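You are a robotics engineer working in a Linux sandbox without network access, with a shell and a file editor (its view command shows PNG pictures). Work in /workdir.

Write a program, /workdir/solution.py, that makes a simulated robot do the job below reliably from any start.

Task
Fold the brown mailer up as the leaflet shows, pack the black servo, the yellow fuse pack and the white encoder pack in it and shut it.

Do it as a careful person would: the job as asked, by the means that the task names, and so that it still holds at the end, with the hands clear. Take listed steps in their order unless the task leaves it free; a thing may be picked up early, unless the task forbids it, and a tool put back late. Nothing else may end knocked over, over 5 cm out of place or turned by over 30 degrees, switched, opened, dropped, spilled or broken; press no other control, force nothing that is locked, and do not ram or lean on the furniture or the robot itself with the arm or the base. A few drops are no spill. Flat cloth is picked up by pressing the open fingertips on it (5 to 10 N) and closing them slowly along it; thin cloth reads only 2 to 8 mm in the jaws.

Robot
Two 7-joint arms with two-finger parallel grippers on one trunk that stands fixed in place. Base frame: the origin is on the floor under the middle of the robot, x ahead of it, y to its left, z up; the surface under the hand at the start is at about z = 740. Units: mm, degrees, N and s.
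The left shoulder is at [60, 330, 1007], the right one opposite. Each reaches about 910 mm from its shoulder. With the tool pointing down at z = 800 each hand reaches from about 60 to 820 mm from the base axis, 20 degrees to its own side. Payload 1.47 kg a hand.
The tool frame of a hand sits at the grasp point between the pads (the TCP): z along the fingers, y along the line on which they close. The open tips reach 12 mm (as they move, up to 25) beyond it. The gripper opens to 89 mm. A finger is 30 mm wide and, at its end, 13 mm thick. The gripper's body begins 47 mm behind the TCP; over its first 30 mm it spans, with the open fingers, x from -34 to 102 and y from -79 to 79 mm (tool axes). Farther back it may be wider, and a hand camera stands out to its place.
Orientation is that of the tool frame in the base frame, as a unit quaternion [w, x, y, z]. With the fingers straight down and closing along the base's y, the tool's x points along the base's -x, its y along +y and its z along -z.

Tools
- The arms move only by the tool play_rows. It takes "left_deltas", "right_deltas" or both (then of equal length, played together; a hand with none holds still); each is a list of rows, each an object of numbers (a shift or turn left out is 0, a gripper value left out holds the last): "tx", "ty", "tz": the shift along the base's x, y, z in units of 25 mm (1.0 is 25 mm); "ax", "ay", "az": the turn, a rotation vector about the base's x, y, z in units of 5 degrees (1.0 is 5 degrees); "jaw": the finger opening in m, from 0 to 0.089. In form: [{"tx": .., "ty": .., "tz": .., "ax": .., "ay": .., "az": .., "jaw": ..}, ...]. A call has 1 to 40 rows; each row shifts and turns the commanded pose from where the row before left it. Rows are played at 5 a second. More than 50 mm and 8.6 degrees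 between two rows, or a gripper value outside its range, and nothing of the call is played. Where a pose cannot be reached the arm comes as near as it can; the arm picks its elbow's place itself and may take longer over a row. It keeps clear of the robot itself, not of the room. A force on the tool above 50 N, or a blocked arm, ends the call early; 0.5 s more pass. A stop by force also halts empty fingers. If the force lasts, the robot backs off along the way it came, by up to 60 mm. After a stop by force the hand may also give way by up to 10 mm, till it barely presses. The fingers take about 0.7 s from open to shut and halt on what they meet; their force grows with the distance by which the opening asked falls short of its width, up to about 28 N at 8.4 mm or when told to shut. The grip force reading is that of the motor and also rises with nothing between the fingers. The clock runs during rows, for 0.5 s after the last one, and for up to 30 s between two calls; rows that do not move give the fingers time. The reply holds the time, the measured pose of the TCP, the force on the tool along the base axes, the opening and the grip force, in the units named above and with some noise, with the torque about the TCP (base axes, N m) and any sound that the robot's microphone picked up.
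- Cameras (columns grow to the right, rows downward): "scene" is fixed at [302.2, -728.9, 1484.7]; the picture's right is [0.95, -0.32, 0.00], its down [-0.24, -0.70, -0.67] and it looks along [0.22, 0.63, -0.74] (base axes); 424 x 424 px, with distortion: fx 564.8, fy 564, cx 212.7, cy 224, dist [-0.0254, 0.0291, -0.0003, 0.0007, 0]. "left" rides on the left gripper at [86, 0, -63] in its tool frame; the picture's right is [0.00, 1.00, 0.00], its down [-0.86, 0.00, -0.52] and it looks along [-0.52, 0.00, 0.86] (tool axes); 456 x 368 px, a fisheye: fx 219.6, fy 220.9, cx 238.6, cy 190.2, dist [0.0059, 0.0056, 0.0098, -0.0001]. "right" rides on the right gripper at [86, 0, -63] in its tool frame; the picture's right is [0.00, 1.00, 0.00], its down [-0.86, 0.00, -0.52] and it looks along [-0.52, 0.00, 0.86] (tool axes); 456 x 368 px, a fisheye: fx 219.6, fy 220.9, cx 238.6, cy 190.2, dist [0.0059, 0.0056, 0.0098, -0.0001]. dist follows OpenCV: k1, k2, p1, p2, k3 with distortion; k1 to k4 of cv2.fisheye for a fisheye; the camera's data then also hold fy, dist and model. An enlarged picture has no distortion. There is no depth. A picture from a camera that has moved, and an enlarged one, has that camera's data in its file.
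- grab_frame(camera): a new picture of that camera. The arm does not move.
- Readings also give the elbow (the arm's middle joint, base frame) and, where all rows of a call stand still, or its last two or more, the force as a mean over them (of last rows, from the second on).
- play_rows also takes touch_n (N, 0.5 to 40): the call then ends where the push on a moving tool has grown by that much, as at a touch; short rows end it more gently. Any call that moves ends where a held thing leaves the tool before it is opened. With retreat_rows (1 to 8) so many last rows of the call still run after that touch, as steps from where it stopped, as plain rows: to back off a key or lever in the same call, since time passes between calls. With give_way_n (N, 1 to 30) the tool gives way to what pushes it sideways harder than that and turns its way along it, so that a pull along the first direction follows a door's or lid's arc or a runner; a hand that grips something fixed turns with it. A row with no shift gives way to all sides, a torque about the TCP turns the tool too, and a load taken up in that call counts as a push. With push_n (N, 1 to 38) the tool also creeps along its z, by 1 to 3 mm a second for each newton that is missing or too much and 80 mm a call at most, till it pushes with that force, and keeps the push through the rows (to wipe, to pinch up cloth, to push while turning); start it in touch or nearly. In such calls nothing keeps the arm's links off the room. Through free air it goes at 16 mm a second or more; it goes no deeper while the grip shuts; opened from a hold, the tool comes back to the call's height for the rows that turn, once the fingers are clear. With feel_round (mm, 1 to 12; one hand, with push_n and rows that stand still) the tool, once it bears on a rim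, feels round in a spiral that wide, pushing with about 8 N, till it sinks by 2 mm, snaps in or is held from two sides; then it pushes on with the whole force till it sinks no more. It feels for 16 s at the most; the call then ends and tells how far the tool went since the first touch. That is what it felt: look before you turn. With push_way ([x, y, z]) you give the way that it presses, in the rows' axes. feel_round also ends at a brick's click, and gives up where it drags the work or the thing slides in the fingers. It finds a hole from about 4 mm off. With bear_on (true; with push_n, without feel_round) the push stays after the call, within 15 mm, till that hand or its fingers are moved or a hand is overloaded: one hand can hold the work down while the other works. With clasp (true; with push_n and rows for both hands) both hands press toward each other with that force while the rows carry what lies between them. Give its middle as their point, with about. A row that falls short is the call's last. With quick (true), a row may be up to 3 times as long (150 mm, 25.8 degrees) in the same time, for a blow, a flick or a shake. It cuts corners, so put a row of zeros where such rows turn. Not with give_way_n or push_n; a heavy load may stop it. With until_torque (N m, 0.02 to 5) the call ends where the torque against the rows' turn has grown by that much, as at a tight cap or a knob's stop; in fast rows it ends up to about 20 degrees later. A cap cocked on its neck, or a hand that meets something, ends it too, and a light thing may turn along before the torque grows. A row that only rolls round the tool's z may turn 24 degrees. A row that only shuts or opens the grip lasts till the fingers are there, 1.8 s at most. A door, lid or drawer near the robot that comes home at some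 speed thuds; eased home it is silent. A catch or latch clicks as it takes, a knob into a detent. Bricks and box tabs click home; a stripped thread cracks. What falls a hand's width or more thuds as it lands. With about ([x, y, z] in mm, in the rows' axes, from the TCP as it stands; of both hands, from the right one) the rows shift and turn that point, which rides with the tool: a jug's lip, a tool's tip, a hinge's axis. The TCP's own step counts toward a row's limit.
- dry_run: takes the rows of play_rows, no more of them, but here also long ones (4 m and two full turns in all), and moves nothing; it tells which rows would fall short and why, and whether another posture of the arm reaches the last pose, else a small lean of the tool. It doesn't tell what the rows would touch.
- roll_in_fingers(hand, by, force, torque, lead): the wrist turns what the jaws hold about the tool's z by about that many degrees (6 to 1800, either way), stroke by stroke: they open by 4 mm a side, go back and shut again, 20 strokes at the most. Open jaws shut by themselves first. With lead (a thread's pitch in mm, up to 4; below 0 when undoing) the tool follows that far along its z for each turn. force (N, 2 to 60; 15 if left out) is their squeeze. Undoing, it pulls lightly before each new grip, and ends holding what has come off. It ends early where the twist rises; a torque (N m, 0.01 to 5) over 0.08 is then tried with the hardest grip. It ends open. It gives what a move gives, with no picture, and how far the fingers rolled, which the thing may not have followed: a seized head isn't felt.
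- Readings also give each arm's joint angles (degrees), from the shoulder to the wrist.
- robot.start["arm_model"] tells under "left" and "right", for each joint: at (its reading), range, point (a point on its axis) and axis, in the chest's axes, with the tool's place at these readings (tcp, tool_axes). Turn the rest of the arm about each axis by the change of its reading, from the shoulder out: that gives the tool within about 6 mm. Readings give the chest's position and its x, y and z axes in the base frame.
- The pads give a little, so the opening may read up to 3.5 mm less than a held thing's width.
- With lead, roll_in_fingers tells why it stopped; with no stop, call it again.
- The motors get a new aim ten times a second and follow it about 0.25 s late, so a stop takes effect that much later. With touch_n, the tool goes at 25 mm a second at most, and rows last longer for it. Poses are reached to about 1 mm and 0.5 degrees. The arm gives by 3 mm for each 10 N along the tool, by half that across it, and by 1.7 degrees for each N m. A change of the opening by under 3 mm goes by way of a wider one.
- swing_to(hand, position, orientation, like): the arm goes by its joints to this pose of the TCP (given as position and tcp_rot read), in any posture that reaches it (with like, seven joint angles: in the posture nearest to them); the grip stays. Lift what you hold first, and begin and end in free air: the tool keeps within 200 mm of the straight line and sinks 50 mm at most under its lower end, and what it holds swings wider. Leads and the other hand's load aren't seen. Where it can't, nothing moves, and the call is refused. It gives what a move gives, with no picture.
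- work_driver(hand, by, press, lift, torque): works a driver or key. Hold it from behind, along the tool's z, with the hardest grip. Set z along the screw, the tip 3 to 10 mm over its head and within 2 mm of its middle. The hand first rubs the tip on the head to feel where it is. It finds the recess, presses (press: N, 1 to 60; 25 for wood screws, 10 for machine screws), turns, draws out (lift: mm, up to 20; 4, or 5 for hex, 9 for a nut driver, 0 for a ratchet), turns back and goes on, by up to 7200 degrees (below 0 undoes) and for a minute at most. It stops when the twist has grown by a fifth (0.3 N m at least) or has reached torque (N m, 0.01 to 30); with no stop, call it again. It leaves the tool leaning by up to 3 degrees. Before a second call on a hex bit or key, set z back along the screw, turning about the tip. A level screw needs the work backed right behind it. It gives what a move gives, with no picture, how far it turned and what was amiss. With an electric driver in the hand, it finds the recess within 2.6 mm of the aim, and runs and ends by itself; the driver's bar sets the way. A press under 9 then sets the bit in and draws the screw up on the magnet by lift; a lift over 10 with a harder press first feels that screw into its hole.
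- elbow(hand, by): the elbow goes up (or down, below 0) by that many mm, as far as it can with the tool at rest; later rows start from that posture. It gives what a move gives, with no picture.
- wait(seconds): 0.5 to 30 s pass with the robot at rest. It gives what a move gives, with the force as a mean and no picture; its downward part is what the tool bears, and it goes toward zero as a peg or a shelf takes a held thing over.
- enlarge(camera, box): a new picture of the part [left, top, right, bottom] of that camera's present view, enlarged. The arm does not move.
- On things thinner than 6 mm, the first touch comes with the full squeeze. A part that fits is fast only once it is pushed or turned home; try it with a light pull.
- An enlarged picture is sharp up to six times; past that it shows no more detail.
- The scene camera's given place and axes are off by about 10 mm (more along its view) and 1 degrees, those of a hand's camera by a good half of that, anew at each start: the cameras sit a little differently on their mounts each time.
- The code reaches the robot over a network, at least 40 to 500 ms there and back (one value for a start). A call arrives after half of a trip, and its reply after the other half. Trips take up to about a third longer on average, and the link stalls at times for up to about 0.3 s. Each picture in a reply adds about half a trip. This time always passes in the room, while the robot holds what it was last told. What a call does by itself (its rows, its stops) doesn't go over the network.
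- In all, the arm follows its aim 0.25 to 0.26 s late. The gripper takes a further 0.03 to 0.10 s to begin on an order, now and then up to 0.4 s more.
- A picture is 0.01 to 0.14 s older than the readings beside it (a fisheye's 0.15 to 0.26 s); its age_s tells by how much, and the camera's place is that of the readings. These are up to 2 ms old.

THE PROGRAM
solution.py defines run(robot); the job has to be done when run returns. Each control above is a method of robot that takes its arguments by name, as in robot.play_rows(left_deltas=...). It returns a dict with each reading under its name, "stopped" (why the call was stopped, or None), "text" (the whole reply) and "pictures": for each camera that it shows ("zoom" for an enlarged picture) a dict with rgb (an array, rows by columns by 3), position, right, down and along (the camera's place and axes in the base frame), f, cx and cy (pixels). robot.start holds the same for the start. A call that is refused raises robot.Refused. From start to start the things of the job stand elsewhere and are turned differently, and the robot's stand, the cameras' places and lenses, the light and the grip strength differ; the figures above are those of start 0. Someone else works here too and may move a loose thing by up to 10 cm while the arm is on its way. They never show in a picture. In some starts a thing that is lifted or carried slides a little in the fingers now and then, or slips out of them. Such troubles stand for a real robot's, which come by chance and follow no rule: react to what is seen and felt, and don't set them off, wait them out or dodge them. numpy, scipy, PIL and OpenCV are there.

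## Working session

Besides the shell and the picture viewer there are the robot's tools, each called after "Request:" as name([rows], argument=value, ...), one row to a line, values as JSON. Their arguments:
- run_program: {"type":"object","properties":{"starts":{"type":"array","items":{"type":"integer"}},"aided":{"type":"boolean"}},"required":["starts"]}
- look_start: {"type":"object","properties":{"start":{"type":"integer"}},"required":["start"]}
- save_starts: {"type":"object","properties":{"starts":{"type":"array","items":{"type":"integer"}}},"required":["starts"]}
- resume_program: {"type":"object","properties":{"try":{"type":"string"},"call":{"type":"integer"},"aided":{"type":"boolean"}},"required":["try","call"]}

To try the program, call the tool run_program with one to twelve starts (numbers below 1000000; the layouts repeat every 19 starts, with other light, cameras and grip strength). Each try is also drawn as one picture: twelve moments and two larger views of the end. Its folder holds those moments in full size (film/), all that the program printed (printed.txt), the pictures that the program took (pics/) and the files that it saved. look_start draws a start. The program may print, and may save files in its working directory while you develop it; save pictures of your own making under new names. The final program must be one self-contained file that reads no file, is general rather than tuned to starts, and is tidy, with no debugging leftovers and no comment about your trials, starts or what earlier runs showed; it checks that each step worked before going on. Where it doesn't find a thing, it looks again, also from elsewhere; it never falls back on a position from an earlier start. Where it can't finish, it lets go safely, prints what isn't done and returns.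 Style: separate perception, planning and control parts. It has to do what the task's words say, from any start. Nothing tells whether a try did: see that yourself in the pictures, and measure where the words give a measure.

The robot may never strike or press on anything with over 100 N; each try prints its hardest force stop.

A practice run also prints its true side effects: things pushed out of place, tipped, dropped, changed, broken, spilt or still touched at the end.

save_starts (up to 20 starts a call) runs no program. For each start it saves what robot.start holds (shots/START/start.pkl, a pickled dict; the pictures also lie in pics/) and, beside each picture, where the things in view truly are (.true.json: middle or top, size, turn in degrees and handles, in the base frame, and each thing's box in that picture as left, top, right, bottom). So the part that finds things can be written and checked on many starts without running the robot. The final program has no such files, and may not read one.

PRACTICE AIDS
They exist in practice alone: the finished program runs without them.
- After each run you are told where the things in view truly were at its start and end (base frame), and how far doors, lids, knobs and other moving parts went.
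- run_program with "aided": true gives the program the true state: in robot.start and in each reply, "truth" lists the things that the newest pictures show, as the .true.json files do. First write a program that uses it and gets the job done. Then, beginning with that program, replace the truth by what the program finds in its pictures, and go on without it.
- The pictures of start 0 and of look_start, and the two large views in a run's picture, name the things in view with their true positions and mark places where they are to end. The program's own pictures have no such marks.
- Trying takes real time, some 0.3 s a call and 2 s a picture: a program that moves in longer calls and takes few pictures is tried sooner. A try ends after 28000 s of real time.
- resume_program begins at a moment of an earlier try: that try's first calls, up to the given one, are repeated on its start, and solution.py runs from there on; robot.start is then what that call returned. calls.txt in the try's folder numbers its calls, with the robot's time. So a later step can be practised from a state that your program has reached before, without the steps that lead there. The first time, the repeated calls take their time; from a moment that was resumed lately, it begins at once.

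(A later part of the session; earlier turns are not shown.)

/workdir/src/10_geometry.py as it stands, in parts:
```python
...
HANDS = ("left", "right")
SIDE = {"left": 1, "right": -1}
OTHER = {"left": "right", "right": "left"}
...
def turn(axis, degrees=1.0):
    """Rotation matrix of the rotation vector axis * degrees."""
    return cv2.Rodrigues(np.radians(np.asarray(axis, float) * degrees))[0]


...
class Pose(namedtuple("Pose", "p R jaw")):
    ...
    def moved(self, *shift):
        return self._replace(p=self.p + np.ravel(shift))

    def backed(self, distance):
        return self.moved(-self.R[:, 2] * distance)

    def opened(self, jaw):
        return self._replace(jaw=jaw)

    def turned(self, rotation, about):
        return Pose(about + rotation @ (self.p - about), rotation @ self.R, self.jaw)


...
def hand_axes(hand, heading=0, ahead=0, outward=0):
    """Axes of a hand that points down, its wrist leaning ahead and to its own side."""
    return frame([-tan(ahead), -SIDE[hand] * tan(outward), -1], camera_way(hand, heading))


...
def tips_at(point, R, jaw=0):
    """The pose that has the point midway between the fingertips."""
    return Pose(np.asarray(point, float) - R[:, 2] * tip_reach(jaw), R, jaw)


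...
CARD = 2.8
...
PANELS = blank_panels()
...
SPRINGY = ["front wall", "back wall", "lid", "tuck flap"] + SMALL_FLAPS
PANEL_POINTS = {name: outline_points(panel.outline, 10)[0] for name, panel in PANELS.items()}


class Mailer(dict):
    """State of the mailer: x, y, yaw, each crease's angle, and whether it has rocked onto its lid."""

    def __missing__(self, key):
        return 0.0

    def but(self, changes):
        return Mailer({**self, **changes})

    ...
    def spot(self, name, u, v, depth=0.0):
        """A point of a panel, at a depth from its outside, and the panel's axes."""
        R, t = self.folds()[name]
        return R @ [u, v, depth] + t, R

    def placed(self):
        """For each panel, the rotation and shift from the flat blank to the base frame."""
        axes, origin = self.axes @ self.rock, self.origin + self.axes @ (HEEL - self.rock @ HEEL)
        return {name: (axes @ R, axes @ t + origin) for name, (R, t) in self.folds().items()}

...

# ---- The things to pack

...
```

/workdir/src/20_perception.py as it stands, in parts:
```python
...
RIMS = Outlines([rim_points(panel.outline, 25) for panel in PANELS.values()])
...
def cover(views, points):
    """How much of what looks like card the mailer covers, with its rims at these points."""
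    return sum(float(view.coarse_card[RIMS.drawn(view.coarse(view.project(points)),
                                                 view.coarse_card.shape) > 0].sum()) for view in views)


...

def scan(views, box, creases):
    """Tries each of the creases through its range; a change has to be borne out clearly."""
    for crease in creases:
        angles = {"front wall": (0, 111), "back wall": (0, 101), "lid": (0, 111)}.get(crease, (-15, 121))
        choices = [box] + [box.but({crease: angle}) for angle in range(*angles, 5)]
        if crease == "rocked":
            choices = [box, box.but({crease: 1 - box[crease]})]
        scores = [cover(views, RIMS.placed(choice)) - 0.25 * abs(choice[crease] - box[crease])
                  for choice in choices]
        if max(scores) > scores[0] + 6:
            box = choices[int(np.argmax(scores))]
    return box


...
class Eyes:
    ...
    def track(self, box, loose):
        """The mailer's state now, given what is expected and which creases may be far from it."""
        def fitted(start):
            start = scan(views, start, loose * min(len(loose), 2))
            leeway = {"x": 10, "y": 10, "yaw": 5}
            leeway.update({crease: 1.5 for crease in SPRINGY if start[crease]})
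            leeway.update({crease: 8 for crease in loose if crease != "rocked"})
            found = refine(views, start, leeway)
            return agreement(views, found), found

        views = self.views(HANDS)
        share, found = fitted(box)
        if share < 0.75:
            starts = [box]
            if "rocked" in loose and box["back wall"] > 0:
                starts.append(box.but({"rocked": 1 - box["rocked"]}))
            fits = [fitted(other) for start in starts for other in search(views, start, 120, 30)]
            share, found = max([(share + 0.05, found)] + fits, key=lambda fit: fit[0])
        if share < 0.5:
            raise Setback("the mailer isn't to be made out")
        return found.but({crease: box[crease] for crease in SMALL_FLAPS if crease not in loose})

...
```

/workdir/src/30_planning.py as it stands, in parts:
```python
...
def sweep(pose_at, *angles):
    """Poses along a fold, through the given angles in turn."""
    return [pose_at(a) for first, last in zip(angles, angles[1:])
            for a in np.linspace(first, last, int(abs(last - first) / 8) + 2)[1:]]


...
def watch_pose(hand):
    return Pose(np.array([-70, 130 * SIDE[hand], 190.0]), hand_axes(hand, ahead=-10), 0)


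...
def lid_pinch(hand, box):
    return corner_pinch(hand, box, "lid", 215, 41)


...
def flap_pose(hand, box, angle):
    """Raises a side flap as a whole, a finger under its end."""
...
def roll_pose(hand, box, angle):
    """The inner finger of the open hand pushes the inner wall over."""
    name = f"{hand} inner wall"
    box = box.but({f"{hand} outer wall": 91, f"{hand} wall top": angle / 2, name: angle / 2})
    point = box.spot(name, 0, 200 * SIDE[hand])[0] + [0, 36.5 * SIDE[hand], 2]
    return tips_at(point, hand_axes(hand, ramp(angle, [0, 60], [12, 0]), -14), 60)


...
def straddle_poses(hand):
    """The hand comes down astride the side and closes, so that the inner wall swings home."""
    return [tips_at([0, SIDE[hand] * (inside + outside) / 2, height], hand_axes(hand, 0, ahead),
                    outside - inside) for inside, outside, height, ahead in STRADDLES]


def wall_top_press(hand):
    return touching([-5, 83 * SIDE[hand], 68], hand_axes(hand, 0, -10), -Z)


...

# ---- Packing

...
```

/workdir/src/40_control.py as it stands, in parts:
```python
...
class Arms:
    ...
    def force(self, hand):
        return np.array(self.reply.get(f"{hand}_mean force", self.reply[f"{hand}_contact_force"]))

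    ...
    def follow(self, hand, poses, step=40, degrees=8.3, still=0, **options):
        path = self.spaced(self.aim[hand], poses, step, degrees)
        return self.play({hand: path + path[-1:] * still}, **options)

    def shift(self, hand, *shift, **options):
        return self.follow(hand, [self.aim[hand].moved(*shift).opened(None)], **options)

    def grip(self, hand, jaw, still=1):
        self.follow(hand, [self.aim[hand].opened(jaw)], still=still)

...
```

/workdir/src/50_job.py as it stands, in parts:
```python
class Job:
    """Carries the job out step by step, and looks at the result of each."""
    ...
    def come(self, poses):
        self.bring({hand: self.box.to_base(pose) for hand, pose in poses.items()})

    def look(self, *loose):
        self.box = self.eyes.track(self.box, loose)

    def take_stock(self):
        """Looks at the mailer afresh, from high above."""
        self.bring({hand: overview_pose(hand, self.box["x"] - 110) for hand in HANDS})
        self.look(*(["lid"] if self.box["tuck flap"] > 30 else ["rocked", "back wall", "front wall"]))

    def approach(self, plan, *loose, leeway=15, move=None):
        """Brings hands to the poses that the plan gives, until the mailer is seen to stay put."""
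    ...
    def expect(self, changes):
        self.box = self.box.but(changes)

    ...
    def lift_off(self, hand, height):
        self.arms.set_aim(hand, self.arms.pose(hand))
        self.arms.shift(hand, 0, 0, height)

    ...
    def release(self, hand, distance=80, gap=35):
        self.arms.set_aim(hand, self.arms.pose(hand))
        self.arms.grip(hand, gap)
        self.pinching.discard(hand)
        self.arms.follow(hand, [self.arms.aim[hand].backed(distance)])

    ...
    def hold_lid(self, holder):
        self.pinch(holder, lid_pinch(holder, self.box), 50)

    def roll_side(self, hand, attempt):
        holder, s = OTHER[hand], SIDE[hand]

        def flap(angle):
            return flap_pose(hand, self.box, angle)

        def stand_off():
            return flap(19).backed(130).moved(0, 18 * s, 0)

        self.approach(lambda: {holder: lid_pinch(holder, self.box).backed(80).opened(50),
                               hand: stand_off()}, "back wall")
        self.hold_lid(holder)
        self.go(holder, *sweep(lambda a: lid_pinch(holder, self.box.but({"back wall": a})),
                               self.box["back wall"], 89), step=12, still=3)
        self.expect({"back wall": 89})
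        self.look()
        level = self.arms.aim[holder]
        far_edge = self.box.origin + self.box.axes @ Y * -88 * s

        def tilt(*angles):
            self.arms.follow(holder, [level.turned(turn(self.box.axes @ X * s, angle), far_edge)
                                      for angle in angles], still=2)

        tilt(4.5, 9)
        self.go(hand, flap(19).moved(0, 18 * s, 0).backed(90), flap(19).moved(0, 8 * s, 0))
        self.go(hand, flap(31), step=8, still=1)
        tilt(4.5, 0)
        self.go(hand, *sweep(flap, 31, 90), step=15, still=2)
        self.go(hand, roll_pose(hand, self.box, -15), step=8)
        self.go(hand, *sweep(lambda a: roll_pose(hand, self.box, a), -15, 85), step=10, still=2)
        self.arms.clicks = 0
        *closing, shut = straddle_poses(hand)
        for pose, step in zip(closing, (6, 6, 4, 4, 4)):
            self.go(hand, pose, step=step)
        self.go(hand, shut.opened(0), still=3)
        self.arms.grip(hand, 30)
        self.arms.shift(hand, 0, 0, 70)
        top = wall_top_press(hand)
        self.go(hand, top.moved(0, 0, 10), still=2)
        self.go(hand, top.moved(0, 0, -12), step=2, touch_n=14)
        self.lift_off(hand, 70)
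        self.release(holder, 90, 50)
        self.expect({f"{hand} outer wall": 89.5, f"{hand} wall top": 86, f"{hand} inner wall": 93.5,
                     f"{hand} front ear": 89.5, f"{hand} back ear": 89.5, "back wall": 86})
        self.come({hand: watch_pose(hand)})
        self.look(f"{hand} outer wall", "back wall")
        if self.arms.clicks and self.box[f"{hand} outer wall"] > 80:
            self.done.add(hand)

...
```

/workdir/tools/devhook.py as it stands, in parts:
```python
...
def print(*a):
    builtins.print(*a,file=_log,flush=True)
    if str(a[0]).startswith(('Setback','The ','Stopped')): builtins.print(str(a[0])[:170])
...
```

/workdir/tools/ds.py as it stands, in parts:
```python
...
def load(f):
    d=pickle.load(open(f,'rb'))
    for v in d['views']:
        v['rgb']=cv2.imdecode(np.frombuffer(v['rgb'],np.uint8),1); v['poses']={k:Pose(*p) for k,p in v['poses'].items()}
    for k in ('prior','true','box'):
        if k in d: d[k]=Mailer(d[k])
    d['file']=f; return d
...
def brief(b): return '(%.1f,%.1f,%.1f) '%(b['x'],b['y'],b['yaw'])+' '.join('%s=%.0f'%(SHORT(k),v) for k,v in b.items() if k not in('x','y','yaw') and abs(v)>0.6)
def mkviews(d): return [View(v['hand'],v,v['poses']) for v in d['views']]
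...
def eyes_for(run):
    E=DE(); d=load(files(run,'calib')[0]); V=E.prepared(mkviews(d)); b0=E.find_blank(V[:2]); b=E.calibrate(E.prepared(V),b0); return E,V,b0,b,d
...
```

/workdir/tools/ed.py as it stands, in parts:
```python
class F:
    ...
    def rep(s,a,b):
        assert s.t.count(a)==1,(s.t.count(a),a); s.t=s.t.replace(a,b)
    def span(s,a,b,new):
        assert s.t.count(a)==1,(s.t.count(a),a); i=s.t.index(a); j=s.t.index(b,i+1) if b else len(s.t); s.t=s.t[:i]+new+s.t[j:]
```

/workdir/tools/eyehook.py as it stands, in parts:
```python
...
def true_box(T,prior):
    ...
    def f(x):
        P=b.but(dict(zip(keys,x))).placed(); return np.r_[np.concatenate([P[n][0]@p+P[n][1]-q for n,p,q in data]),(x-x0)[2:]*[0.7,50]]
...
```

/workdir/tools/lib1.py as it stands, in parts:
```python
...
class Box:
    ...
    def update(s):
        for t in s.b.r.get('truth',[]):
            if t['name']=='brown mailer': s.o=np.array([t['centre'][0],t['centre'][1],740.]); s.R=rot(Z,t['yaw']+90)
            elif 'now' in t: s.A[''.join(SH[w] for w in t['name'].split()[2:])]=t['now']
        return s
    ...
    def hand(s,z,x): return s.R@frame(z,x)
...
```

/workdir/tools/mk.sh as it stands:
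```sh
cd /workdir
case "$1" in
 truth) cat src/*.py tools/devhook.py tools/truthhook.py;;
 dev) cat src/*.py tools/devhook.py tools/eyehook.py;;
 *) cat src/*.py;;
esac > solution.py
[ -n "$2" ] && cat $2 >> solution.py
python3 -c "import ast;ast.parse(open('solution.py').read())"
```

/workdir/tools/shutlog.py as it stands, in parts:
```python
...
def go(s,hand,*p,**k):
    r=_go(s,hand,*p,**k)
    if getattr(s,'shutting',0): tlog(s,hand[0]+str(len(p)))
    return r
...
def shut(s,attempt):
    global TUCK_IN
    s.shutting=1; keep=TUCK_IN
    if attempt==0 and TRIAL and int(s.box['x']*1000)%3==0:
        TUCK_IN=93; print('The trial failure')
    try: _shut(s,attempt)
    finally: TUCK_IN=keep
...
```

```bash
cd /workdir; cp -r src old/src_058; cat tools/ed.py; cat > tmp/e.py <<'E'
exec(open('/workdir/tools/ed.py').read())
with F('g') as f:
    f.rep('''PANEL_POINTS = {name''','''SIDE_SHAPES = {"flat": (0, 0, 0), "raised": (22, 0, 0), "sprung": (50, 50, 60), "standing": (89.5, 84, 95.5)}
PANEL_POINTS = {name''')
    f.rep('''class Mailer(dict):''','''def side_angles(hand, shape):
    return {f"{hand} {name}": angle
            for name, angle in zip(("outer wall", "wall top", "inner wall"), SIDE_SHAPES[shape])}


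class Mailer(dict):''')
with F('p') as f:
    f.span('def scan(views','# ---- The things to pack','''def variants(box, part):
    """The states that a crease, or a whole side, may be in."""
    if part == "rocked":
        return [{part: 1 - box[part]}]
    if part in HANDS:
        return [side_angles(part, shape) for shape in SIDE_SHAPES]
    angles = {"front wall": (0, 111), "back wall": (0, 101), "lid": (0, 111)}.get(part, (-15, 121))
    return [{part: angle} for angle in range(*angles, 5)]


def scan(views, box, parts):
    """Tries each of the parts through its states; a change has to be borne out clearly."""
    for part in parts:
        changes = [{}] + variants(box, part)
        scores = [cover(views, RIMS.placed(box.but(change)))
                  - 0.25 * max((abs(angle - box[key]) for key, angle in change.items()), default=0)
                  for change in changes]
        if max(scores) > scores[0] + 6:
            box = box.but(changes[int(np.argmax(scores))])
    return box


''')
    f.rep('''for crease in loose if crease != "rocked"})''','''for crease in loose if crease in PANELS})''')
    f.rep("which creases may be far","which parts may be far")
with F('l') as f:
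    f.rep('''def wall_top_press(hand):''','''def cage_pose(hand):
    """The open hand is round a side that has been rolled but hasn't locked, however far it has sprung."""
    return tips_at([0, 99 * SIDE[hand], 60], hand_axes(hand, 0, -14, 25), 86)


def wall_top_press(hand):''')
with F('j') as f:
    f.span('    def roll_side(','    # ---- Packing','''    def roll_side(self, hand, attempt):
        holder, s = OTHER[hand], SIDE[hand]
        is_rolled = self.box[f"{hand} inner wall"] > 30

        def stand_off():
            if is_rolled:
                return cage_pose(hand).backed(90)
            return flap_pose(hand, self.box, 19).backed(130).moved(0, 18 * s, 0)

        self.approach(lambda: {holder: lid_pinch(holder, self.box).backed(80).opened(50),
                               hand: stand_off()}, "back wall")
        self.hold_lid(holder)
        self.go(holder, *sweep(lambda a: lid_pinch(holder, self.box.but({"back wall": a})),
                               self.box["back wall"], 89), step=12, still=3)
        self.expect({"back wall": 89})
        self.look()
        if is_rolled:
            self.go(hand, cage_pose(hand), step=15)
        else:
            self.roll_flap(hand)
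        clicked = self.lock_side(hand)
        self.release(holder, 90, 50)
        self.expect({**side_angles(hand, "standing"), "back wall": 86,
                     f"{hand} front ear": 89.5, f"{hand} back ear": 89.5})
        self.come({hand: watch_pose(hand)})
        self.look(hand, "back wall")
        if clicked and self.box[f"{hand} outer wall"] > 80:
            self.done.add(hand)

    def roll_flap(self, hand):
        """The hand that holds the lid tilts the box, and the other gets under the flap and rolls it."""
        holder, s = OTHER[hand], SIDE[hand]
        level = self.arms.aim[holder]
        far_edge = self.box.origin + self.box.axes @ Y * -88 * s

        def flap(angle):
            return flap_pose(hand, self.box, angle)

        def tilt(*angles):
            self.arms.follow(holder, [level.turned(turn(self.box.axes @ X * s, angle), far_edge)
                                      for angle in angles], still=2)

        tilt(4.5, 9)
        self.go(hand, flap(19).moved(0, 18 * s, 0).backed(90), flap(19).moved(0, 8 * s, 0))
        self.go(hand, flap(31), step=8, still=1)
        tilt(4.5, 0)
        self.go(hand, *sweep(flap, 31, 90), step=15, still=2)
        self.go(hand, roll_pose(hand, self.box, -15), step=8)
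        self.go(hand, *sweep(lambda a: roll_pose(hand, self.box, a), -15, 85), step=10, still=2)

    def lock_side(self, hand):
        """Swings the inner wall home and presses its tabs into their slots. Tells whether they clicked."""
        self.arms.clicks = 0
        *closing, shut = straddle_poses(hand)
        for pose, step in zip(closing, (6, 6, 4, 4, 4)):
            self.go(hand, pose, step=step)
        self.go(hand, shut.opened(0), still=3)
        self.arms.grip(hand, 30)
        self.arms.shift(hand, 0, 0, 70)
        top = wall_top_press(hand)
        self.go(hand, top.moved(0, 0, 10), still=2)
        self.go(hand, top.moved(0, 0, -12), step=2, touch_n=14)
        self.lift_off(hand, 70)
        return self.arms.clicks > 0

''')
    f.rep('''        self.look(*(["lid"] if self.box["tuck flap"] > 30 else ["rocked", "back wall", "front wall"]))''',
'''        if self.box["tuck flap"] > 30:
            self.look("lid")
        elif self.box["left front ear"] > 70:
            self.look("back wall", *[hand for hand in HANDS if hand not in self.done])
        else:
            self.look("rocked", "back wall", "front wall")''')
E
python3 tmp/e.py; python3 - <<'E'
exec(open('/workdir/tools/ds.py').read())
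for run,vs in (('058_start35',('v031','v032','v035')),('058_start26',('v027','v028','v029'))):
    E,V,b0,b,d=eyes_for(run)
    for v in vs:
        d=load(glob.glob(f'/workdir/runs/{run}/{v}*')[0]); E.cur=mkviews(d); t=time.time()
        try: r=brief(E.track(d['prior'],('left','back wall','left lid wing')))
        except Setback as e: r=str(e)
        print(run,v,r,'\n     true',brief(d['true']),'%.1f'%(time.time()-t))
E
```

```text
class F:
    def __init__(s,n): s.p='/workdir/src/'+{'g':'10_geometry','p':'20_perception','l':'30_planning','c':'40_control','j':'50_job'}[n]+'.py'; s.t=open(s.p).read()
    def __enter__(s): return s
    def __exit__(s,e,*a):
        if e is None: open(s.p,'w').write(s.t)
    def rep(s,a,b):
        assert s.t.count(a)==1,(s.t.count(a),a); s.t=s.t.replace(a,b)
    def span(s,a,b,new):
        assert s.t.count(a)==1,(s.t.count(a),a); i=s.t.index(a); j=s.t.index(b,i+1) if b else len(s.t); s.t=s.t[:i]+new+s.t[j:]
058_start35 v031 (459.9,-18.4,0.7) Lfe=90 Lbe=90 Llidg=-2 Rfe=93 Rbe=94 bw=87 fw=89 Low=90 Lwt=86 Liw=94 
     true (460.6,-17.4,0.5) Lfe=90 Lbe=90 Rfe=93 Rbe=91 bw=87 fw=87 Low=90 Lwt=70 Liw=106 lid=1 0.7
058_start35 v032 (459.7,-18.4,0.6) Lfe=90 Lbe=90 Rfe=93 Rbe=94 bw=87 fw=88 Low=91 Lwt=86 Liw=94 
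     true (460.5,-17.4,0.4) Lfe=90 Lbe=90 Rfe=92 Rbe=91 bw=87 fw=87 Low=90 Lwt=70 Liw=106 lid=1 0.6
058_start35 v035 (458.9,-27.8,-0.7) Lfe=90 Lbe=90 Llidg=-2 Rfe=93 Rbe=94 bw=86 fw=88 Low=91 Lwt=86 Liw=94 
     true (459.4,-26.9,-1.0) Lfe=90 Lbe=90 Rfe=92 Rbe=91 bw=86 fw=87 Low=90 Lwt=70 Liw=105 lid=1 0.6
058_start26 v027 the mailer isn't to be made out 
     true (456.0,18.7,14.8) Lfe=89 Lbe=89 Llidg=73 Rfe=94 Rbe=96 Rlidg=2 bw=63 fw=86 Low=45 Lwt=45 Liw=58 lid=8 tuck=1 3.6
058_start26 v028 (443.6,59.0,19.4) Lfe=90 Lbe=90 Llidg=66 Rfe=94 Rbe=96 bw=70 fw=86 Low=50 Lwt=50 Liw=60 
     true (443.1,60.9,19.1) Lfe=89 Lbe=88 Llidg=68 Rfe=90 Rbe=96 bw=64 fw=85 Low=42 Lwt=44 Liw=56 lid=11 2.3
058_start26 v029 (447.4,69.1,17.1) Lfe=90 Lbe=90 Llidg=74 Rfe=94 Rbe=96 bw=74 fw=55 Low=50 Lwt=50 Liw=60 
     true (443.3,60.9,19.2) Lfe=89 Lbe=88 Llidg=68 Rfe=94 Rbe=90 Rlidg=1 bw=64 fw=85 Low=42 Lwt=44 Liw=56 lid=11 3.0
```

```bash
cd /workdir; cat > tools/faults.py <<'E'


# ---- DEV: ear sweep log and forced failures
def truth_now(s):
    T={}
    for c in ('scene',): T.update({t['name']:t for t in s.arms.robot.grab_frame(camera=c).get('truth',[])})
    return true_box(T,s.box) if T else None
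_go=Job.go
def go(s,hand,*p,**k):
    if getattr(s,'earing',0) and k.get('still')==15 and s.box[hand+' back ear']<72:
        out=[]
        b=truth_now(s); out.append('bw%.0f e%.0f'%(b['back wall'],b[hand+' back ear']))
        for i in range(0,12,2):
            _go(s,hand,*p[i:i+2],step=12); b=truth_now(s)
            out.append('bw%.0f e%.0f g%.0f'%(b['back wall'],b[hand+' back ear'],b[hand+' lid wing']))
        print('   E',hand,' | '.join(out)); p=p[12:]
    r=_go(s,hand,*p,**k)
    if getattr(s,'shutting',0):
        b=truth_now(s); tip=b.spot('tuck flap',286,0)[0]; fw=b.spot('front wall',-119,0,CARD)[0]
        print('   S %-4s d(%.1f %.1f %.1f) bw%.0f lid%.0f tuck%.0f wg %.0f %.0f tip-fw(%.0f,%.0f)'%(hand[0]+str(len(p)),*[b[k]-s.box[k] for k in('x','y','yaw')],b['back wall'],b['lid'],b['tuck flap'],b['left lid wing'],b['right lid wing'],*(tip-fw)[[0,2]]),[s.arms.force(h).round().astype(int).tolist() for h in HANDS])
    return r
Job.go=go
_fe=Job.fold_ears
def fe(s,hand,attempt):
    s.earing=EARLOG
    try: _fe(s,hand,attempt)
    finally: s.earing=0
Job.fold_ears=fe
_ls=Job.lock_side
def ls(s,hand):
    tried=s.__dict__.setdefault('tried',set())
    if hand in tried or not SIDEFAULT: return _ls(s,hand)
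    tried.add(hand); n=3 if (hand=='left')==(int(s.box['x']*1000)%2==0) else 5
    print('The trial failure of the side',hand,n)
    for pose,step in zip(straddle_poses(hand)[:n],(6,6,4,4,4)): s.go(hand,pose,step=step)
    s.arms.grip(hand,50); s.arms.shift(hand,0,0,90); return False
Job.lock_side=ls
_shut=Job.shut
def shut(s,attempt):
    global TUCK_IN
    s.shutting=1; keep=TUCK_IN
    if attempt==0 and SHUTFAULT:
        TUCK_IN=(80,88)[int(s.box['x']*1000)%2]; print('The trial failure of the lid',TUCK_IN)
    try: _shut(s,attempt)
    finally: TUCK_IN=keep
Job.shut=shut
EARLOG,SIDEFAULT,SHUTFAULT=1,1,1
E
sh tools/mk.sh dev tools/faults.py; sed -n 1,30p tools/mock.py | cut -c1-200; timeout 500 python3 tools/mock.py 0 7 16 2>&1 | tail
```

```text
"""offline run with a perfect robot: transit clearance and IK margins"""
import sys,pickle,numpy as np,glob
src=''.join(open(f).read() for f in sorted(glob.glob('/workdir/src/*.py')))
exec(src)
G={}; exec(open('/workdir/tools/chk.py').read(),G)
def hpts(P):
    lo,hi=hand_blocks(P.jaw); o=[]
    for a,b in zip(lo,hi):
        g=np.stack(np.meshgrid(*[np.linspace(p,q,int((q-p)/25)+2) for p,q in zip(a,b)]),-1).reshape(-1,3); o.append(g)
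    return np.vstack(o)@P.R.T+P.p
def dist(pts,P):
    lo,hi=hand_blocks(P.jaw); l=((pts-P.p)@P.R)[:,None]; return np.linalg.norm(np.maximum(0,np.maximum(lo-l,l-hi)),axis=2).min()
import os; TW=int(os.environ.get('TW',0))
class Mock:
    class Refused(Exception): pass
    def __init__(s,ik):
        s.P={h:Pose(np.array([440,180*SIDE[h],1010.]),hand_axes(h),89) for h in HANDS}; s.t=0; s.start=s.reply(); s.free=False; s.rep={}; s.ik=ik; s.n=0; s.calls=0
    def reply(s,stopped=None,text=''):
        r=dict(stopped=stopped,text='heard: click',clock=s.t)
        for h,P in s.P.items():
            q=Rotation.from_matrix(P.R).as_quat(); r.update({h+'_position':P.p,h+'_tcp_rot':[q[3],*q[:3]],h+'_gripper_width':P.jaw,h+'_contact_force':[0,0,0],h+'_joint angles':[0,0,TW*(h in getattr(s,
        return r
    def rec(s,k,v):
        fr=sys._getframe(); 
        while fr and not (fr.f_code.co_name in STEPF): fr=fr.f_back
        key=(s.step,k); 
        if key not in s.rep or v<s.rep[key][0]: s.rep[key]=(v,src.split('\n')[fr.f_lineno-1].strip()[:70] if fr else '')
    def play_rows(s,**kw):
        rows={h:kw[h+'_deltas'] for h in HANDS if h+'_deltas' in kw}; n=len(next(iter(rows.values()))); assert n<=40 and all(len(r)==n for r in rows.values()); s.calls+=1
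        s.tw=set(getattr(s,'tw',()))|set(rows)
The mailer is folded, packed and shut.
edge 428 at [(523, -20), (523, -20), (508, -20)] t 567 calls 246 pics 81
  raise the front wall         hands      -16  self.go(hand, *sweep(pose, 130, peak), step=2.5, still=3)
  pack the yellow fuse pack    l box      -13  grasp = self.pick(hand, name, lambda thing: grasps(
== layout 16
   put black servo [580. 320. 769.]
   put yellow fuse pack [460. 300. 769.]
The mailer is folded, packed and shut.
edge 278 at [(373, -40), (443, -20), (470, -20)] t 608 calls 269 pics 86
  raise the front wall         hands      -16  self.go(hand, *sweep(pose, 130, peak), step=2.5, still=3)
```

Request:
run_program(starts=[26,45,35,38,40,42], aided=true)

```text
start 26: the program ran to its end; ended at 544 s after 281 calls; force stops 0; side effects: mailer on the floor; picture: runs/059_start26/film.png
truly, at the start (base frame, mm): brown mailer middle [554.0, -49.0, 741.0], turned -102.0 degrees; black servo middle [540.0, 223.0, 750.0], turned -98.0 degrees; brown mailer inside top [558.0, -50.0, 743.0], turned -102.0 degrees; yellow fuse pack middle [662.0, 222.0, 748.0], turned 168.0 degrees; white encoder pack middle [507.0, -340.0, 749.0], turned -96.0 degrees; brown mailer right back ear middle [616.0, -174.0, 741.0], turned to 0.0 degrees (shut 90.0, open 0.0); brown mailer right inner wall middle [515.0, -234.0, 741.0], turned to 0.0 degrees (shut 90.0, open 0.0); brown mailer right wall top middle [522.0, -201.0, 741.0], turned to 0.0 degrees (shut 90.0, open 0.0); brown mailer right lid wing middle [705.0, -183.0, 741.0], turned to 0.0 degrees (shut 90.0, open 0.0); brown mailer right outer wall middle [529.0, -166.0, 741.0], turned to -0.0 degrees (shut 90.0, open 0.0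); brown mailer back wall middle [640.0, -67.0, 741.0], turned to -0.0 degrees (shut 90.0, open 0.0); brown mailer right front ear middle [447.0, -139.0, 741.0], turned to -0.0 degrees (shut 90.0, open 0.0); brown mailer lid middle [725.0, -85.0, 741.0], turned to -0.0 degrees (shut 90.0, open 0.0); brown mailer left front ear middle [492.0, 76.0, 741.0], turned to -0.0 degrees (shut 90.0, open 0.0); brown mailer left inner wall middle [593.0, 136.0, 741.0], turned to 0.0 degrees (shut 90.0, open 0.0); brown mailer left wall top middle [586.0, 103.0, 741.0], turned to 0.0 degrees (shut 90.0, open 0.0)
truly, at the end (base frame, mm): black servo middle [587.0, 300.0, 750.0], turned -153.0 degrees; brown mailer inside top [313.0, 119.0, 62.0], turned -70.0 degrees; yellow fuse pack middle [662.0, 222.0, 748.0], turned 168.0 degrees; white encoder pack middle [507.0, -340.0, 749.0], turned -96.0 degrees
truly, parts that move: brown mailer right back ear turns from 90 (shut) to 0 (open) degrees: 0 at the start, -0.1 to 162 on the way, 91.6 at the end; brown mailer right inner wall turns from 90 (shut) to 0 (open) degrees: 0 at the start, -0.3 to 0.9 on the way, 0.9 at the end; brown mailer right wall top turns from 90 (shut) to 0 (open) degrees: 0 at the start, 0 to 1.1 on the way, 1.1 at the end; brown mailer right lid wing turns from 90 (shut) to 0 (open) degrees: 0 at the start, 0 to 0.3 on the way, 0.2 at the end; brown mailer right outer wall turns from 90 (shut) to 0 (open) degrees: -0 at the start, -0.1 to 7 on the way, 0.1 at the end; brown mailer back wall turns from 90 (shut) to 0 (open) degrees: -0 at the start, -0 to 90.5 on the way, 66.5 at the end; brown mailer right front ear turns from 90 (shut) to 0 (open) degrees: -0 at the start, -27.9 to 160.3 on the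 way, 90.4 at the end; brown mailer lid turns from 90 (shut) to 0 (open) degrees: -0 at the start, -0.4 to 17.3 on the way, 4.5 at the end
The trial failure of the side
The attempt to roll the left side in didn't take.
Setback while trying to roll the left side in: the mailer isn't to be made out
Setback while trying to roll the left side in: the mailer isn't to be made out
Setback while trying to roll the left side in: the mailer isn't to be made out
Stopped: couldn't roll the left side in. Not done: roll the left side in; roll the right side in; pack the black servo; pack the yellow fuse pack; pack the white encoder

start 45: the program ran to its end; ended at 546 s after 292 calls; force stops 0; side effects: mailer on the floor; picture: runs/059_start45/film.png
truly, at the start (base frame, mm): brown mailer middle [554.0, -49.0, 741.0], turned -102.0 degrees; black servo middle [540.0, 223.0, 750.0], turned -98.0 degrees; brown mailer inside top [558.0, -50.0, 743.0], turned -102.0 degrees; yellow fuse pack middle [662.0, 222.0, 748.0], turned 168.0 degrees; white encoder pack middle [507.0, -340.0, 749.0], turned -96.0 degrees; brown mailer left front ear middle [492.0, 76.0, 741.0], turned to -0.0 degrees (shut 90.0, open 0.0); brown mailer left wall top middle [586.0, 103.0, 741.0], turned to 0.0 degrees (shut 90.0, open 0.0); brown mailer left outer wall middle [579.0, 68.0, 741.0], turned to -0.0 degrees (shut 90.0, open 0.0); brown mailer left inner wall middle [593.0, 136.0, 741.0], turned to 0.0 degrees (shut 90.0, open 0.0); brown mailer front wall middle [468.0, -31.0, 741.0], turned to 0.0 degrees (shut 90.0, open 0.0); brown mailer right inner wall middle [515.0, -234.0, 741.0], turned to 0.0 degrees (shut 90.0, open 0.0); brown mailer right wall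 top middle [522.0, -201.0, 741.0], turned to 0.0 degrees (shut 90.0, open 0.0); brown mailer right front ear middle [447.0, -139.0, 741.0], turned to -0.0 degrees (shut 90.0, open 0.0); brown mailer right outer wall middle [529.0, -166.0, 741.0], turned to -0.0 degrees (shut 90.0, open 0.0); brown mailer left back ear middle [662.0, 41.0, 741.0], turned to 0.0 degrees (shut 90.0, open 0.0); brown mailer right back ear middle [616.0, -174.0, 741.0], turned to 0.0 degrees (shut 90.0, open 0.0)
truly, at the end (base frame, mm): brown mailer middle [404.0, 214.0, 1.0], turned -125.0 degrees; black servo middle [583.0, 300.0, 750.0], turned -155.0 degrees; brown mailer inside top [407.0, 212.0, 3.0], turned -125.0 degrees; yellow fuse pack middle [662.0, 222.0, 748.0], turned 168.0 degrees; white encoder pack middle [507.0, -340.0, 749.0], turned -96.0 degrees
truly, parts that move: brown mailer left front ear turns from 90 (shut) to 0 (open) degrees: -0 at the start, -19.7 to 168.3 on the way, 88.3 at the end; brown mailer left wall top turns from 90 (shut) to 0 (open) degrees: 0 at the start, -6.2 to 98.3 on the way, -1.4 at the end; brown mailer left outer wall turns from 90 (shut) to 0 (open) degrees: -0 at the start, -0 to 90.7 on the way, 80.9 at the end; brown mailer left inner wall turns from 90 (shut) to 0 (open) degrees: 0 at the start, 0 to 124.4 on the way, 122.9 at the end; brown mailer front wall turns from 90 (shut) to 0 (open) degrees: 0 at the start, 0 to 143.6 on the way, 86.4 at the end; brown mailer right inner wall turns from 90 (shut) to 0 (open) degrees: 0 at the start, -0.1 to 0.4 on the way, 0.4 at the end; brown mailer right wall top turns from 90 (shut) to 0 (open) degrees: 0 at the start, 0 to 0.8 on the way, 0.8 at the end; brown mailer right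 front ear turns from 90 (shut) to 0 (open) degrees: -0 at the start, -19.7 to 164.1 on the way, 93.3 at the end
The trial failure of the side
The attempt to roll the left side in didn't take.
Setback while trying to roll the left side in: the mailer isn't to be made out
Setback while trying to roll the left side in: the mailer isn't to be made out
Setback while trying to roll the left side in: the mailer isn't to be made out
Stopped: couldn't roll the left side in. Not done: roll the left side in; roll the right side in; pack the black servo; pack the yellow fuse pack; pack the white encoder

start 35: the program ran to its end; ended at 790 s after 380 calls; force stops 0; side effects: mailer left inner is still touched; picture: runs/059_start35/film.png
truly, at the start (base frame, mm): brown mailer middle [470.0, -2.0, 741.0], turned -73.0 degrees; black servo middle [423.0, 255.0, 750.0], turned -151.0 degrees; brown mailer inside top [474.0, -1.0, 743.0], turned -73.0 degrees; yellow fuse pack middle [505.0, 242.0, 748.0], turned 174.0 degrees; white encoder pack middle [513.0, -372.0, 749.0], turned 179.0 degrees; brown mailer right inner wall middle [527.0, -182.0, 741.0], turned to 0.0 degrees (shut 90.0, open 0.0); brown mailer right wall top middle [516.0, -150.0, 741.0], turned to 0.0 degrees (shut 90.0, open 0.0); brown mailer right outer wall middle [506.0, -116.0, 741.0], turned to -0.0 degrees (shut 90.0, open 0.0); brown mailer left wall top middle [424.0, 146.0, 741.0], turned to 0.0 degrees (shut 90.0, open 0.0); brown mailer left inner wall middle [413.0, 179.0, 741.0], turned to 0.0 degrees (shut 90.0, open 0.0); brown mailer right front ear middle [420.0, -133.0, 741.0], turned to -0.0 degrees (shut 90.0, open 0.0); brown mailer left outer wall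 middle [434.0, 113.0, 741.0], turned to -0.0 degrees (shut 90.0, open 0.0); brown mailer right back ear middle [586.0, -81.0, 741.0], turned to 0.0 degrees (shut 90.0, open 0.0); brown mailer left back ear middle [520.0, 129.0, 741.0], turned to 0.0 degrees (shut 90.0, open 0.0); brown mailer left front ear middle [354.0, 77.0, 741.0], turned to -0.0 degrees (shut 90.0, open 0.0); brown mailer left lid wing middle [607.0, 146.0, 741.0], turned to 0.0 degrees (shut 90.0, open 0.0)
truly, at the end (base frame, mm): brown mailer middle [239.0, 81.0, 841.0], turned -94.0 degrees; black servo middle [583.0, 317.0, 750.0], turned -152.0 degrees; brown mailer inside top [243.0, 80.0, 842.0], turned -94.0 degrees; yellow fuse pack middle [460.0, 303.0, 748.0], turned 120.0 degrees; brown mailer left inner wall middle [245.0, 175.0, 989.0], turned to -12.8 degrees (shut 90.0, open 0.0); brown mailer left wall top middle [246.0, 174.0, 955.0], turned to 31.6 degrees (shut 90.0, open 0.0); brown mailer left outer wall middle [245.0, 164.0, 922.0], turned to 33.7 degrees (shut 90.0, open 0.0); brown mailer tuck flap middle [350.0, -39.0, 996.0], turned to 0.4 degrees (shut 90.0, open 0.0); brown mailer left lid wing middle [334.0, 90.0, 991.0], turned to 0.1 degrees (shut 90.0, open 0.0); brown mailer left back ear middle [285.0, 126.0, 921.0], turned to 89.1 degrees (shut 90.0, open 0.0); brown mailer left front ear middle [206.0, 134.0, 918.0], turned to 88.7 degrees (shut 90.0, open 0.0); brown mailer lid middle [328.0, 9.0, 932.0], turned to 0.9 degrees (shut 90.0, open 0.0); brown mailer right lid wing middle [322.0, -73.0, 874.0], turned to 0.2 degrees (shut 90.0, open 0.0); brown mailer back wall middle [304.0, 58.0, 866.0], turned to 70.3 degrees (shut 90.0, open 0.0); brown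 mailer front wall middle [176.0, 69.0, 865.0], turned to 80.5 degrees (shut 90.0, open 0.0); brown mailer right back ear middle [275.0, -12.0, 822.0], turned to 90.0 degrees (shut 90.0, open 0.0)
truly, parts that move: brown mailer right inner wall turns from 90 (shut) to 0 (open) degrees: 0 at the start, 0 to 1.1 on the way, 0.3 at the end; brown mailer right wall top turns from 90 (shut) to 0 (open) degrees: 0 at the start, 0 to 1 on the way, 1 at the end; brown mailer right outer wall turns from 90 (shut) to 0 (open) degrees: -0 at the start, -0.1 to 9.1 on the way, 0.2 at the end; brown mailer left wall top turns from 90 (shut) to 0 (open) degrees: 0 at the start, -6.2 to 160.6 on the way, 31.6 at the end; brown mailer left inner wall turns from 90 (shut) to 0 (open) degrees: 0 at the start, -46.9 to 103.2 on the way, -12.8 at the end; brown mailer right front ear turns from 90 (shut) to 0 (open) degrees: -0 at the start, -29.5 to 165.2 on the way, 93.5 at the end; brown mailer left outer wall turns from 90 (shut) to 0 (open) degrees: -0 at the start, -0.1 to 92.4 on the way, 33.7 at the end; brown mailer right back ear turns from 90 (shut) to 0 (open) degrees: 0 at the start, -0.7 to 160.1 on the way, 90 at the end
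The trial failure of the side
The attempt to roll the left side in didn't take.
The attempt to roll the left side in didn't take.
Setback while trying to roll the left side in: the mailer isn't to be made out
The attempt to roll the left side in didn't take.
Stopped: couldn't roll the left side in. Not done: roll the left side in; roll the right side in; pack the black servo; pack the yellow fuse pack; pack the white encoder

start 38: the program ran to its end; ended at 644 s after 317 calls; force stops 0; side effects: none; picture: runs/059_start38/film.png
truly, at the start (base frame, mm): brown mailer middle [356.0, -134.0, 741.0], turned -90.0 degrees; black servo middle [473.0, 146.0, 750.0], turned -175.0 degrees; brown mailer inside top [360.0, -134.0, 743.0], turned -90.0 degrees; yellow fuse pack middle [428.0, 229.0, 748.0], turned -87.0 degrees; white encoder pack middle [274.0, -335.0, 749.0], turned 87.0 degrees; brown mailer left inner wall middle [354.0, 55.0, 741.0], turned to 0.0 degrees (shut 90.0, open 0.0); brown mailer left wall top middle [355.0, 21.0, 741.0], turned to 0.0 degrees (shut 90.0, open 0.0); brown mailer left back ear middle [442.0, -23.0, 741.0], turned to 0.0 degrees (shut 90.0, open 0.0); brown mailer left outer wall middle [355.0, -14.0, 741.0], turned to -0.0 degrees (shut 90.0, open 0.0); brown mailer left lid wing middle [530.0, -32.0, 741.0], turned to 0.0 degrees (shut 90.0, open 0.0); brown mailer left front ear middle [268.0, -24.0, 741.0], turned to -0.0 degrees (shut 90.0, open 0.0); brown mailer right outer wall middle [357.0, -254.0, 741.0], turned to -0.0 degrees (shut 90.0, open 0.0); brown mailer right wall top middle [357.0, -289.0, 741.0], turned to 0.0 degrees (shut 90.0, open 0.0); brown mailer right back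 ear middle [444.0, -243.0, 741.0], turned to 0.0 degrees (shut 90.0, open 0.0); brown mailer right inner wall middle [358.0, -323.0, 741.0], turned to 0.0 degrees (shut 90.0, open 0.0); brown mailer back wall middle [444.0, -133.0, 741.0], turned to -0.0 degrees (shut 90.0, open 0.0)
truly, at the end (base frame, mm): brown mailer middle [331.0, 107.0, 792.0], turned -107.0 degrees; black servo middle [558.0, 279.0, 750.0], turned -151.0 degrees; yellow fuse pack middle [463.0, 318.0, 748.0], turned -60.0 degrees; white encoder pack middle [558.0, -341.0, 749.0], turned 59.0 degrees; brown mailer front wall middle [331.0, 107.0, 858.0], turned to 86.5 degrees (shut 90.0, open 0.0); brown mailer left front ear middle [368.0, 186.0, 836.0], turned to 88.0 degrees (shut 90.0, open 0.0); brown mailer left inner wall middle [428.0, 204.0, 826.0], turned to 71.8 degrees (shut 90.0, open 0.0); brown mailer left wall top middle [409.0, 227.0, 813.0], turned to 11.7 degrees (shut 90.0, open 0.0); brown mailer left outer wall middle [381.0, 209.0, 802.0], turned to 42.1 degrees (shut 90.0, open 0.0); brown mailer right front ear middle [319.0, 23.0, 836.0], turned to 92.2 degrees (shut 90.0, open 0.0); brown mailer right inner wall middle [278.0, -74.0, 793.0], turned to 1.0 degrees (shut 90.0, open 0.0); brown mailer left back ear middle [411.0, 178.0, 766.0], turned to 76.7 degrees (shut 90.0, open 0.0); brown mailer right wall top middle [287.0, -41.0, 792.0], turned to 0.9 degrees (shut 90.0, open 0.0); brown mailer right outer wall middle [297.0, -8.0, 792.0], turned to 0.2 degrees (shut 90.0, open 0.0); brown mailer back wall middle [387.0, 90.0, 742.0], turned to 61.9 degrees (shut 90.0, open 0.0); brown mailer left lid wing middle [496.0, 162.0, 759.0], turned to 0.1 degrees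 (shut 90.0, open 0.0)
truly, parts that move: brown mailer left inner wall turns from 90 (shut) to 0 (open) degrees: 0 at the start, 0 to 122.1 on the way, 71.8 at the end; brown mailer left wall top turns from 90 (shut) to 0 (open) degrees: 0 at the start, -5.3 to 97.8 on the way, 11.7 at the end; brown mailer left back ear turns from 90 (shut) to 0 (open) degrees: 0 at the start, -1.3 to 165.4 on the way, 76.7 at the end; brown mailer left outer wall turns from 90 (shut) to 0 (open) degrees: -0 at the start, -0.1 to 90.5 on the way, 42.1 at the end; brown mailer left lid wing turns from 90 (shut) to 0 (open) degrees: 0 at the start, 0 to 0.1 on the way, 0.1 at the end; brown mailer left front ear turns from 90 (shut) to 0 (open) degrees: -0 at the start, -27.9 to 162.7 on the way, 88 at the end; brown mailer right outer wall turns from 90 (shut) to 0 (open) degrees: -0 at the start, -0 to 9.2 on the way, 0.2 at the end; brown mailer right wall top turns from 90 (shut) to 0 (open) degrees: 0 at the start, 0 to 1.1 on the way, 0.9 at the end
The trial failure of the side
The attempt to roll the left side in didn't take.
Setback while trying to roll the left side in: the mailer isn't to be made out
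Setback while trying to roll the left side in: the mailer isn't to be made out
Setback while trying to roll the left side in: the mailer isn't to be made out
Stopped: couldn't roll the left side in. Not done: roll the left side in; roll the right side in; pack the black servo; pack the yellow fuse pack; pack the white encoder

start 40: the program ran to its end; ended at 549 s after 308 calls; force stops 0; side effects: none; picture: runs/059_start40/film.png
truly, at the start (base frame, mm): brown mailer middle [370.0, 71.0, 741.0], turned -95.0 degrees; black servo middle [630.0, 319.0, 750.0], turned 90.0 degrees; brown mailer inside top [374.0, 71.0, 743.0], turned -95.0 degrees; yellow fuse pack middle [548.0, 302.0, 748.0], turned 38.0 degrees; white encoder pack middle [505.0, -306.0, 749.0], turned -89.0 degrees; brown mailer left inner wall middle [387.0, 260.0, 741.0], turned to 0.0 degrees (shut 90.0, open 0.0); brown mailer left wall top middle [384.0, 226.0, 741.0], turned to 0.0 degrees (shut 90.0, open 0.0); brown mailer right back ear middle [446.0, -46.0, 741.0], turned to 0.0 degrees (shut 90.0, open 0.0); brown mailer left outer wall middle [381.0, 191.0, 741.0], turned to -0.0 degrees (shut 90.0, open 0.0); brown mailer right inner wall middle [352.0, -117.0, 741.0], turned to 0.0 degrees (shut 90.0, open 0.0); brown mailer right wall top middle [355.0, -83.0, 741.0], turned to 0.0 degrees (shut 90.0, open 0.0); brown mailer right outer wall middle [358.0, -48.0, 741.0], turned to -0.0 degrees (shut 90.0, open 0.0); brown mailer left back ear middle [466.0, 173.0, 741.0], turned to 0.0 degrees (shut 90.0, open 0.0); brown mailer right lid wing middle [534.0, -45.0, 741.0], turned to 0.0 degrees (shut 90.0, open 0.0); brown mailer left front ear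 middle [294.0, 189.0, 741.0], turned to -0.0 degrees (shut 90.0, open 0.0); brown mailer left lid wing middle [553.0, 155.0, 741.0], turned to 0.0 degrees (shut 90.0, open 0.0)
truly, at the end (base frame, mm): brown mailer middle [466.0, 189.0, 741.0], turned -64.0 degrees; brown mailer inside top [469.0, 191.0, 743.0], turned -64.0 degrees; white encoder pack middle [505.0, -306.0, 749.0], turned -89.0 degrees; brown mailer right lid wing middle [605.0, 145.0, 848.0], turned to 0.2 degrees (shut 90.0, open 0.0); brown mailer tuck flap middle [582.0, 246.0, 927.0], turned to 3.0 degrees (shut 90.0, open 0.0); brown mailer right back ear middle [548.0, 135.0, 780.0], turned to 91.1 degrees (shut 90.0, open 0.0); brown mailer lid middle [561.0, 235.0, 848.0], turned to 13.4 degrees (shut 90.0, open 0.0); brown mailer right front ear middle [471.0, 98.0, 774.0], turned to 90.5 degrees (shut 90.0, open 0.0); brown mailer right wall top middle [533.0, 50.0, 744.0], turned to 0.9 degrees (shut 90.0, open 0.0); brown mailer right inner wall middle [548.0, 19.0, 746.0], turned to 0.9 degrees (shut 90.0, open 0.0); brown mailer right outer wall middle [518.0, 81.0, 743.0], turned to 2.1 degrees (shut 90.0, open 0.0); brown mailer back wall middle [531.0, 221.0, 769.0], turned to 58.8 degrees (shut 90.0, open 0.0); brown mailer left inner wall middle [402.0, 321.0, 822.0], turned to 7.7 degrees (shut 90.0, open 0.0); brown mailer front wall middle [412.0, 163.0, 772.0], turned to 83.3 degrees (shut 90.0, open 0.0); brown mailer left lid wing middle [517.0, 326.0, 848.0], turned to 0.1 degrees (shut 90.0, open 0.0); brown mailer left wall top middle [408.0, 309.0, 791.0], turned to 12.0 degrees (shut 90.0, open 0.0)
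truly, parts that move: brown mailer left inner wall turns from 90 (shut) to 0 (open) degrees: 0 at the start, -19.7 to 124.3 on the way, 7.7 at the end; brown mailer left wall top turns from 90 (shut) to 0 (open) degrees: 0 at the start, -9.5 to 98.3 on the way, 12 at the end; brown mailer right back ear turns from 90 (shut) to 0 (open) degrees: 0 at the start, 0 to 162.9 on the way, 91.1 at the end; brown mailer left outer wall turns from 90 (shut) to 0 (open) degrees: -0 at the start, -0.1 to 93.8 on the way, 47.2 at the end; brown mailer right inner wall turns from 90 (shut) to 0 (open) degrees: 0 at the start, -0.1 to 1.2 on the way, 0.9 at the end; brown mailer right wall top turns from 90 (shut) to 0 (open) degrees: 0 at the start, 0 to 1.1 on the way, 0.9 at the end; brown mailer right outer wall turns from 90 (shut) to 0 (open) degrees: -0 at the start, -0.1 to 6.4 on the way, 2.1 at the end; brown mailer left back ear turns from 90 (shut) to 0 (open) degrees: 0 at the start, -1.4 to 163.1 on the way, 92.3 at the end
The trial failure of the side
The attempt to roll the left side in didn't take.
Setback while trying to roll the left side in: the mailer isn't to be made out
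Setback while trying to roll the left side in: the mailer isn't to be made out
Setback while trying to roll the left side in: the right hand fell short
The right hand isn't clear: the right hand fell short
The right hand isn't clear: the right hand fell short
Stopped: couldn't roll the left side in. Not done: roll the left side in; roll the right side in; pack the black servo; pack the yellow fuse pack; pack the white encoder

start 42: the program ran to its end; ended at 573 s after 286 calls; force stops 0; side effects: mailer on the floor; picture: runs/059_start42/film.png
truly, at the start (base frame, mm): brown mailer middle [559.0, -42.0, 741.0], turned -124.0 degrees; black servo middle [548.0, 271.0, 750.0], turned 51.0 degrees; brown mailer inside top [562.0, -44.0, 743.0], turned -124.0 degrees; yellow fuse pack middle [459.0, 298.0, 748.0], turned 174.0 degrees; white encoder pack middle [555.0, -302.0, 749.0], turned 59.0 degrees; brown mailer right inner wall middle [453.0, -199.0, 741.0], turned to 0.0 degrees (shut 90.0, open 0.0); brown mailer right wall top middle [472.0, -170.0, 741.0], turned to 0.0 degrees (shut 90.0, open 0.0); brown mailer right outer wall middle [491.0, -142.0, 741.0], turned to -0.0 degrees (shut 90.0, open 0.0); brown mailer right front ear middle [425.0, -85.0, 741.0], turned to -0.0 degrees (shut 90.0, open 0.0); brown mailer right back ear middle [569.0, -182.0, 741.0], turned to 0.0 degrees (shut 90.0, open 0.0); brown mailer front wall middle [486.0, 7.0, 741.0], turned to 0.0 degrees (shut 90.0, open 0.0); brown mailer left front ear middle [548.0, 97.0, 741.0], turned to -0.0 degrees (shut 90.0, open 0.0); brown mailer back wall middle [632.0, -91.0, 741.0], turned to -0.0 degrees (shut 90.0, open 0.0); brown mailer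 right lid wing middle [647.0, -223.0, 741.0], turned to 0.0 degrees (shut 90.0, open 0.0); brown mailer left wall top middle [645.0, 86.0, 741.0], turned to 0.0 degrees (shut 90.0, open 0.0); brown mailer left outer wall middle [626.0, 57.0, 741.0], turned to -0.0 degrees (shut 90.0, open 0.0)
truly, at the end (base frame, mm): brown mailer middle [156.0, 374.0, 1.0], turned -75.0 degrees; black servo middle [548.0, 271.0, 750.0], turned 51.0 degrees; brown mailer inside top [160.0, 375.0, 3.0], turned -75.0 degrees; yellow fuse pack middle [459.0, 298.0, 748.0], turned 174.0 degrees; white encoder pack middle [555.0, -302.0, 749.0], turned 59.0 degrees
truly, parts that move: brown mailer right inner wall turns from 90 (shut) to 0 (open) degrees: 0 at the start, -0.2 to 1.1 on the way, 1.1 at the end; brown mailer right wall top turns from 90 (shut) to 0 (open) degrees: 0 at the start, 0 to 1.1 on the way, 1.1 at the end; brown mailer right outer wall turns from 90 (shut) to 0 (open) degrees: -0 at the start, -0 to 6.5 on the way, -0 at the end; brown mailer right front ear turns from 90 (shut) to 0 (open) degrees: -0 at the start, -21.8 to 163.6 on the way, 92.5 at the end; brown mailer right back ear turns from 90 (shut) to 0 (open) degrees: 0 at the start, 0 to 160.5 on the way, 90.7 at the end; brown mailer front wall turns from 90 (shut) to 0 (open) degrees: 0 at the start, 0 to 144.3 on the way, 86 at the end; brown mailer left front ear turns from 90 (shut) to 0 (open) degrees: -0 at the start, -21.8 to 166.5 on the way, 87.7 at the end; brown mailer back wall turns from 90 (shut) to 0 (open) degrees: -0 at the start, -0 to 89.2 on the way, 85.6 at the end
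The trial failure of the side
The attempt to roll the left side in didn't take.
Setback while trying to roll the left side in: the mailer isn't to be made out
Setback while trying to roll the left side in: the mailer isn't to be made out
Setback while trying to roll the left side in: the mailer isn't to be made out
Stopped: couldn't roll the left side in. Not done: roll the left side in; roll the right side in; pack the black servo; pack the yellow fuse pack; pack the white encoder
```

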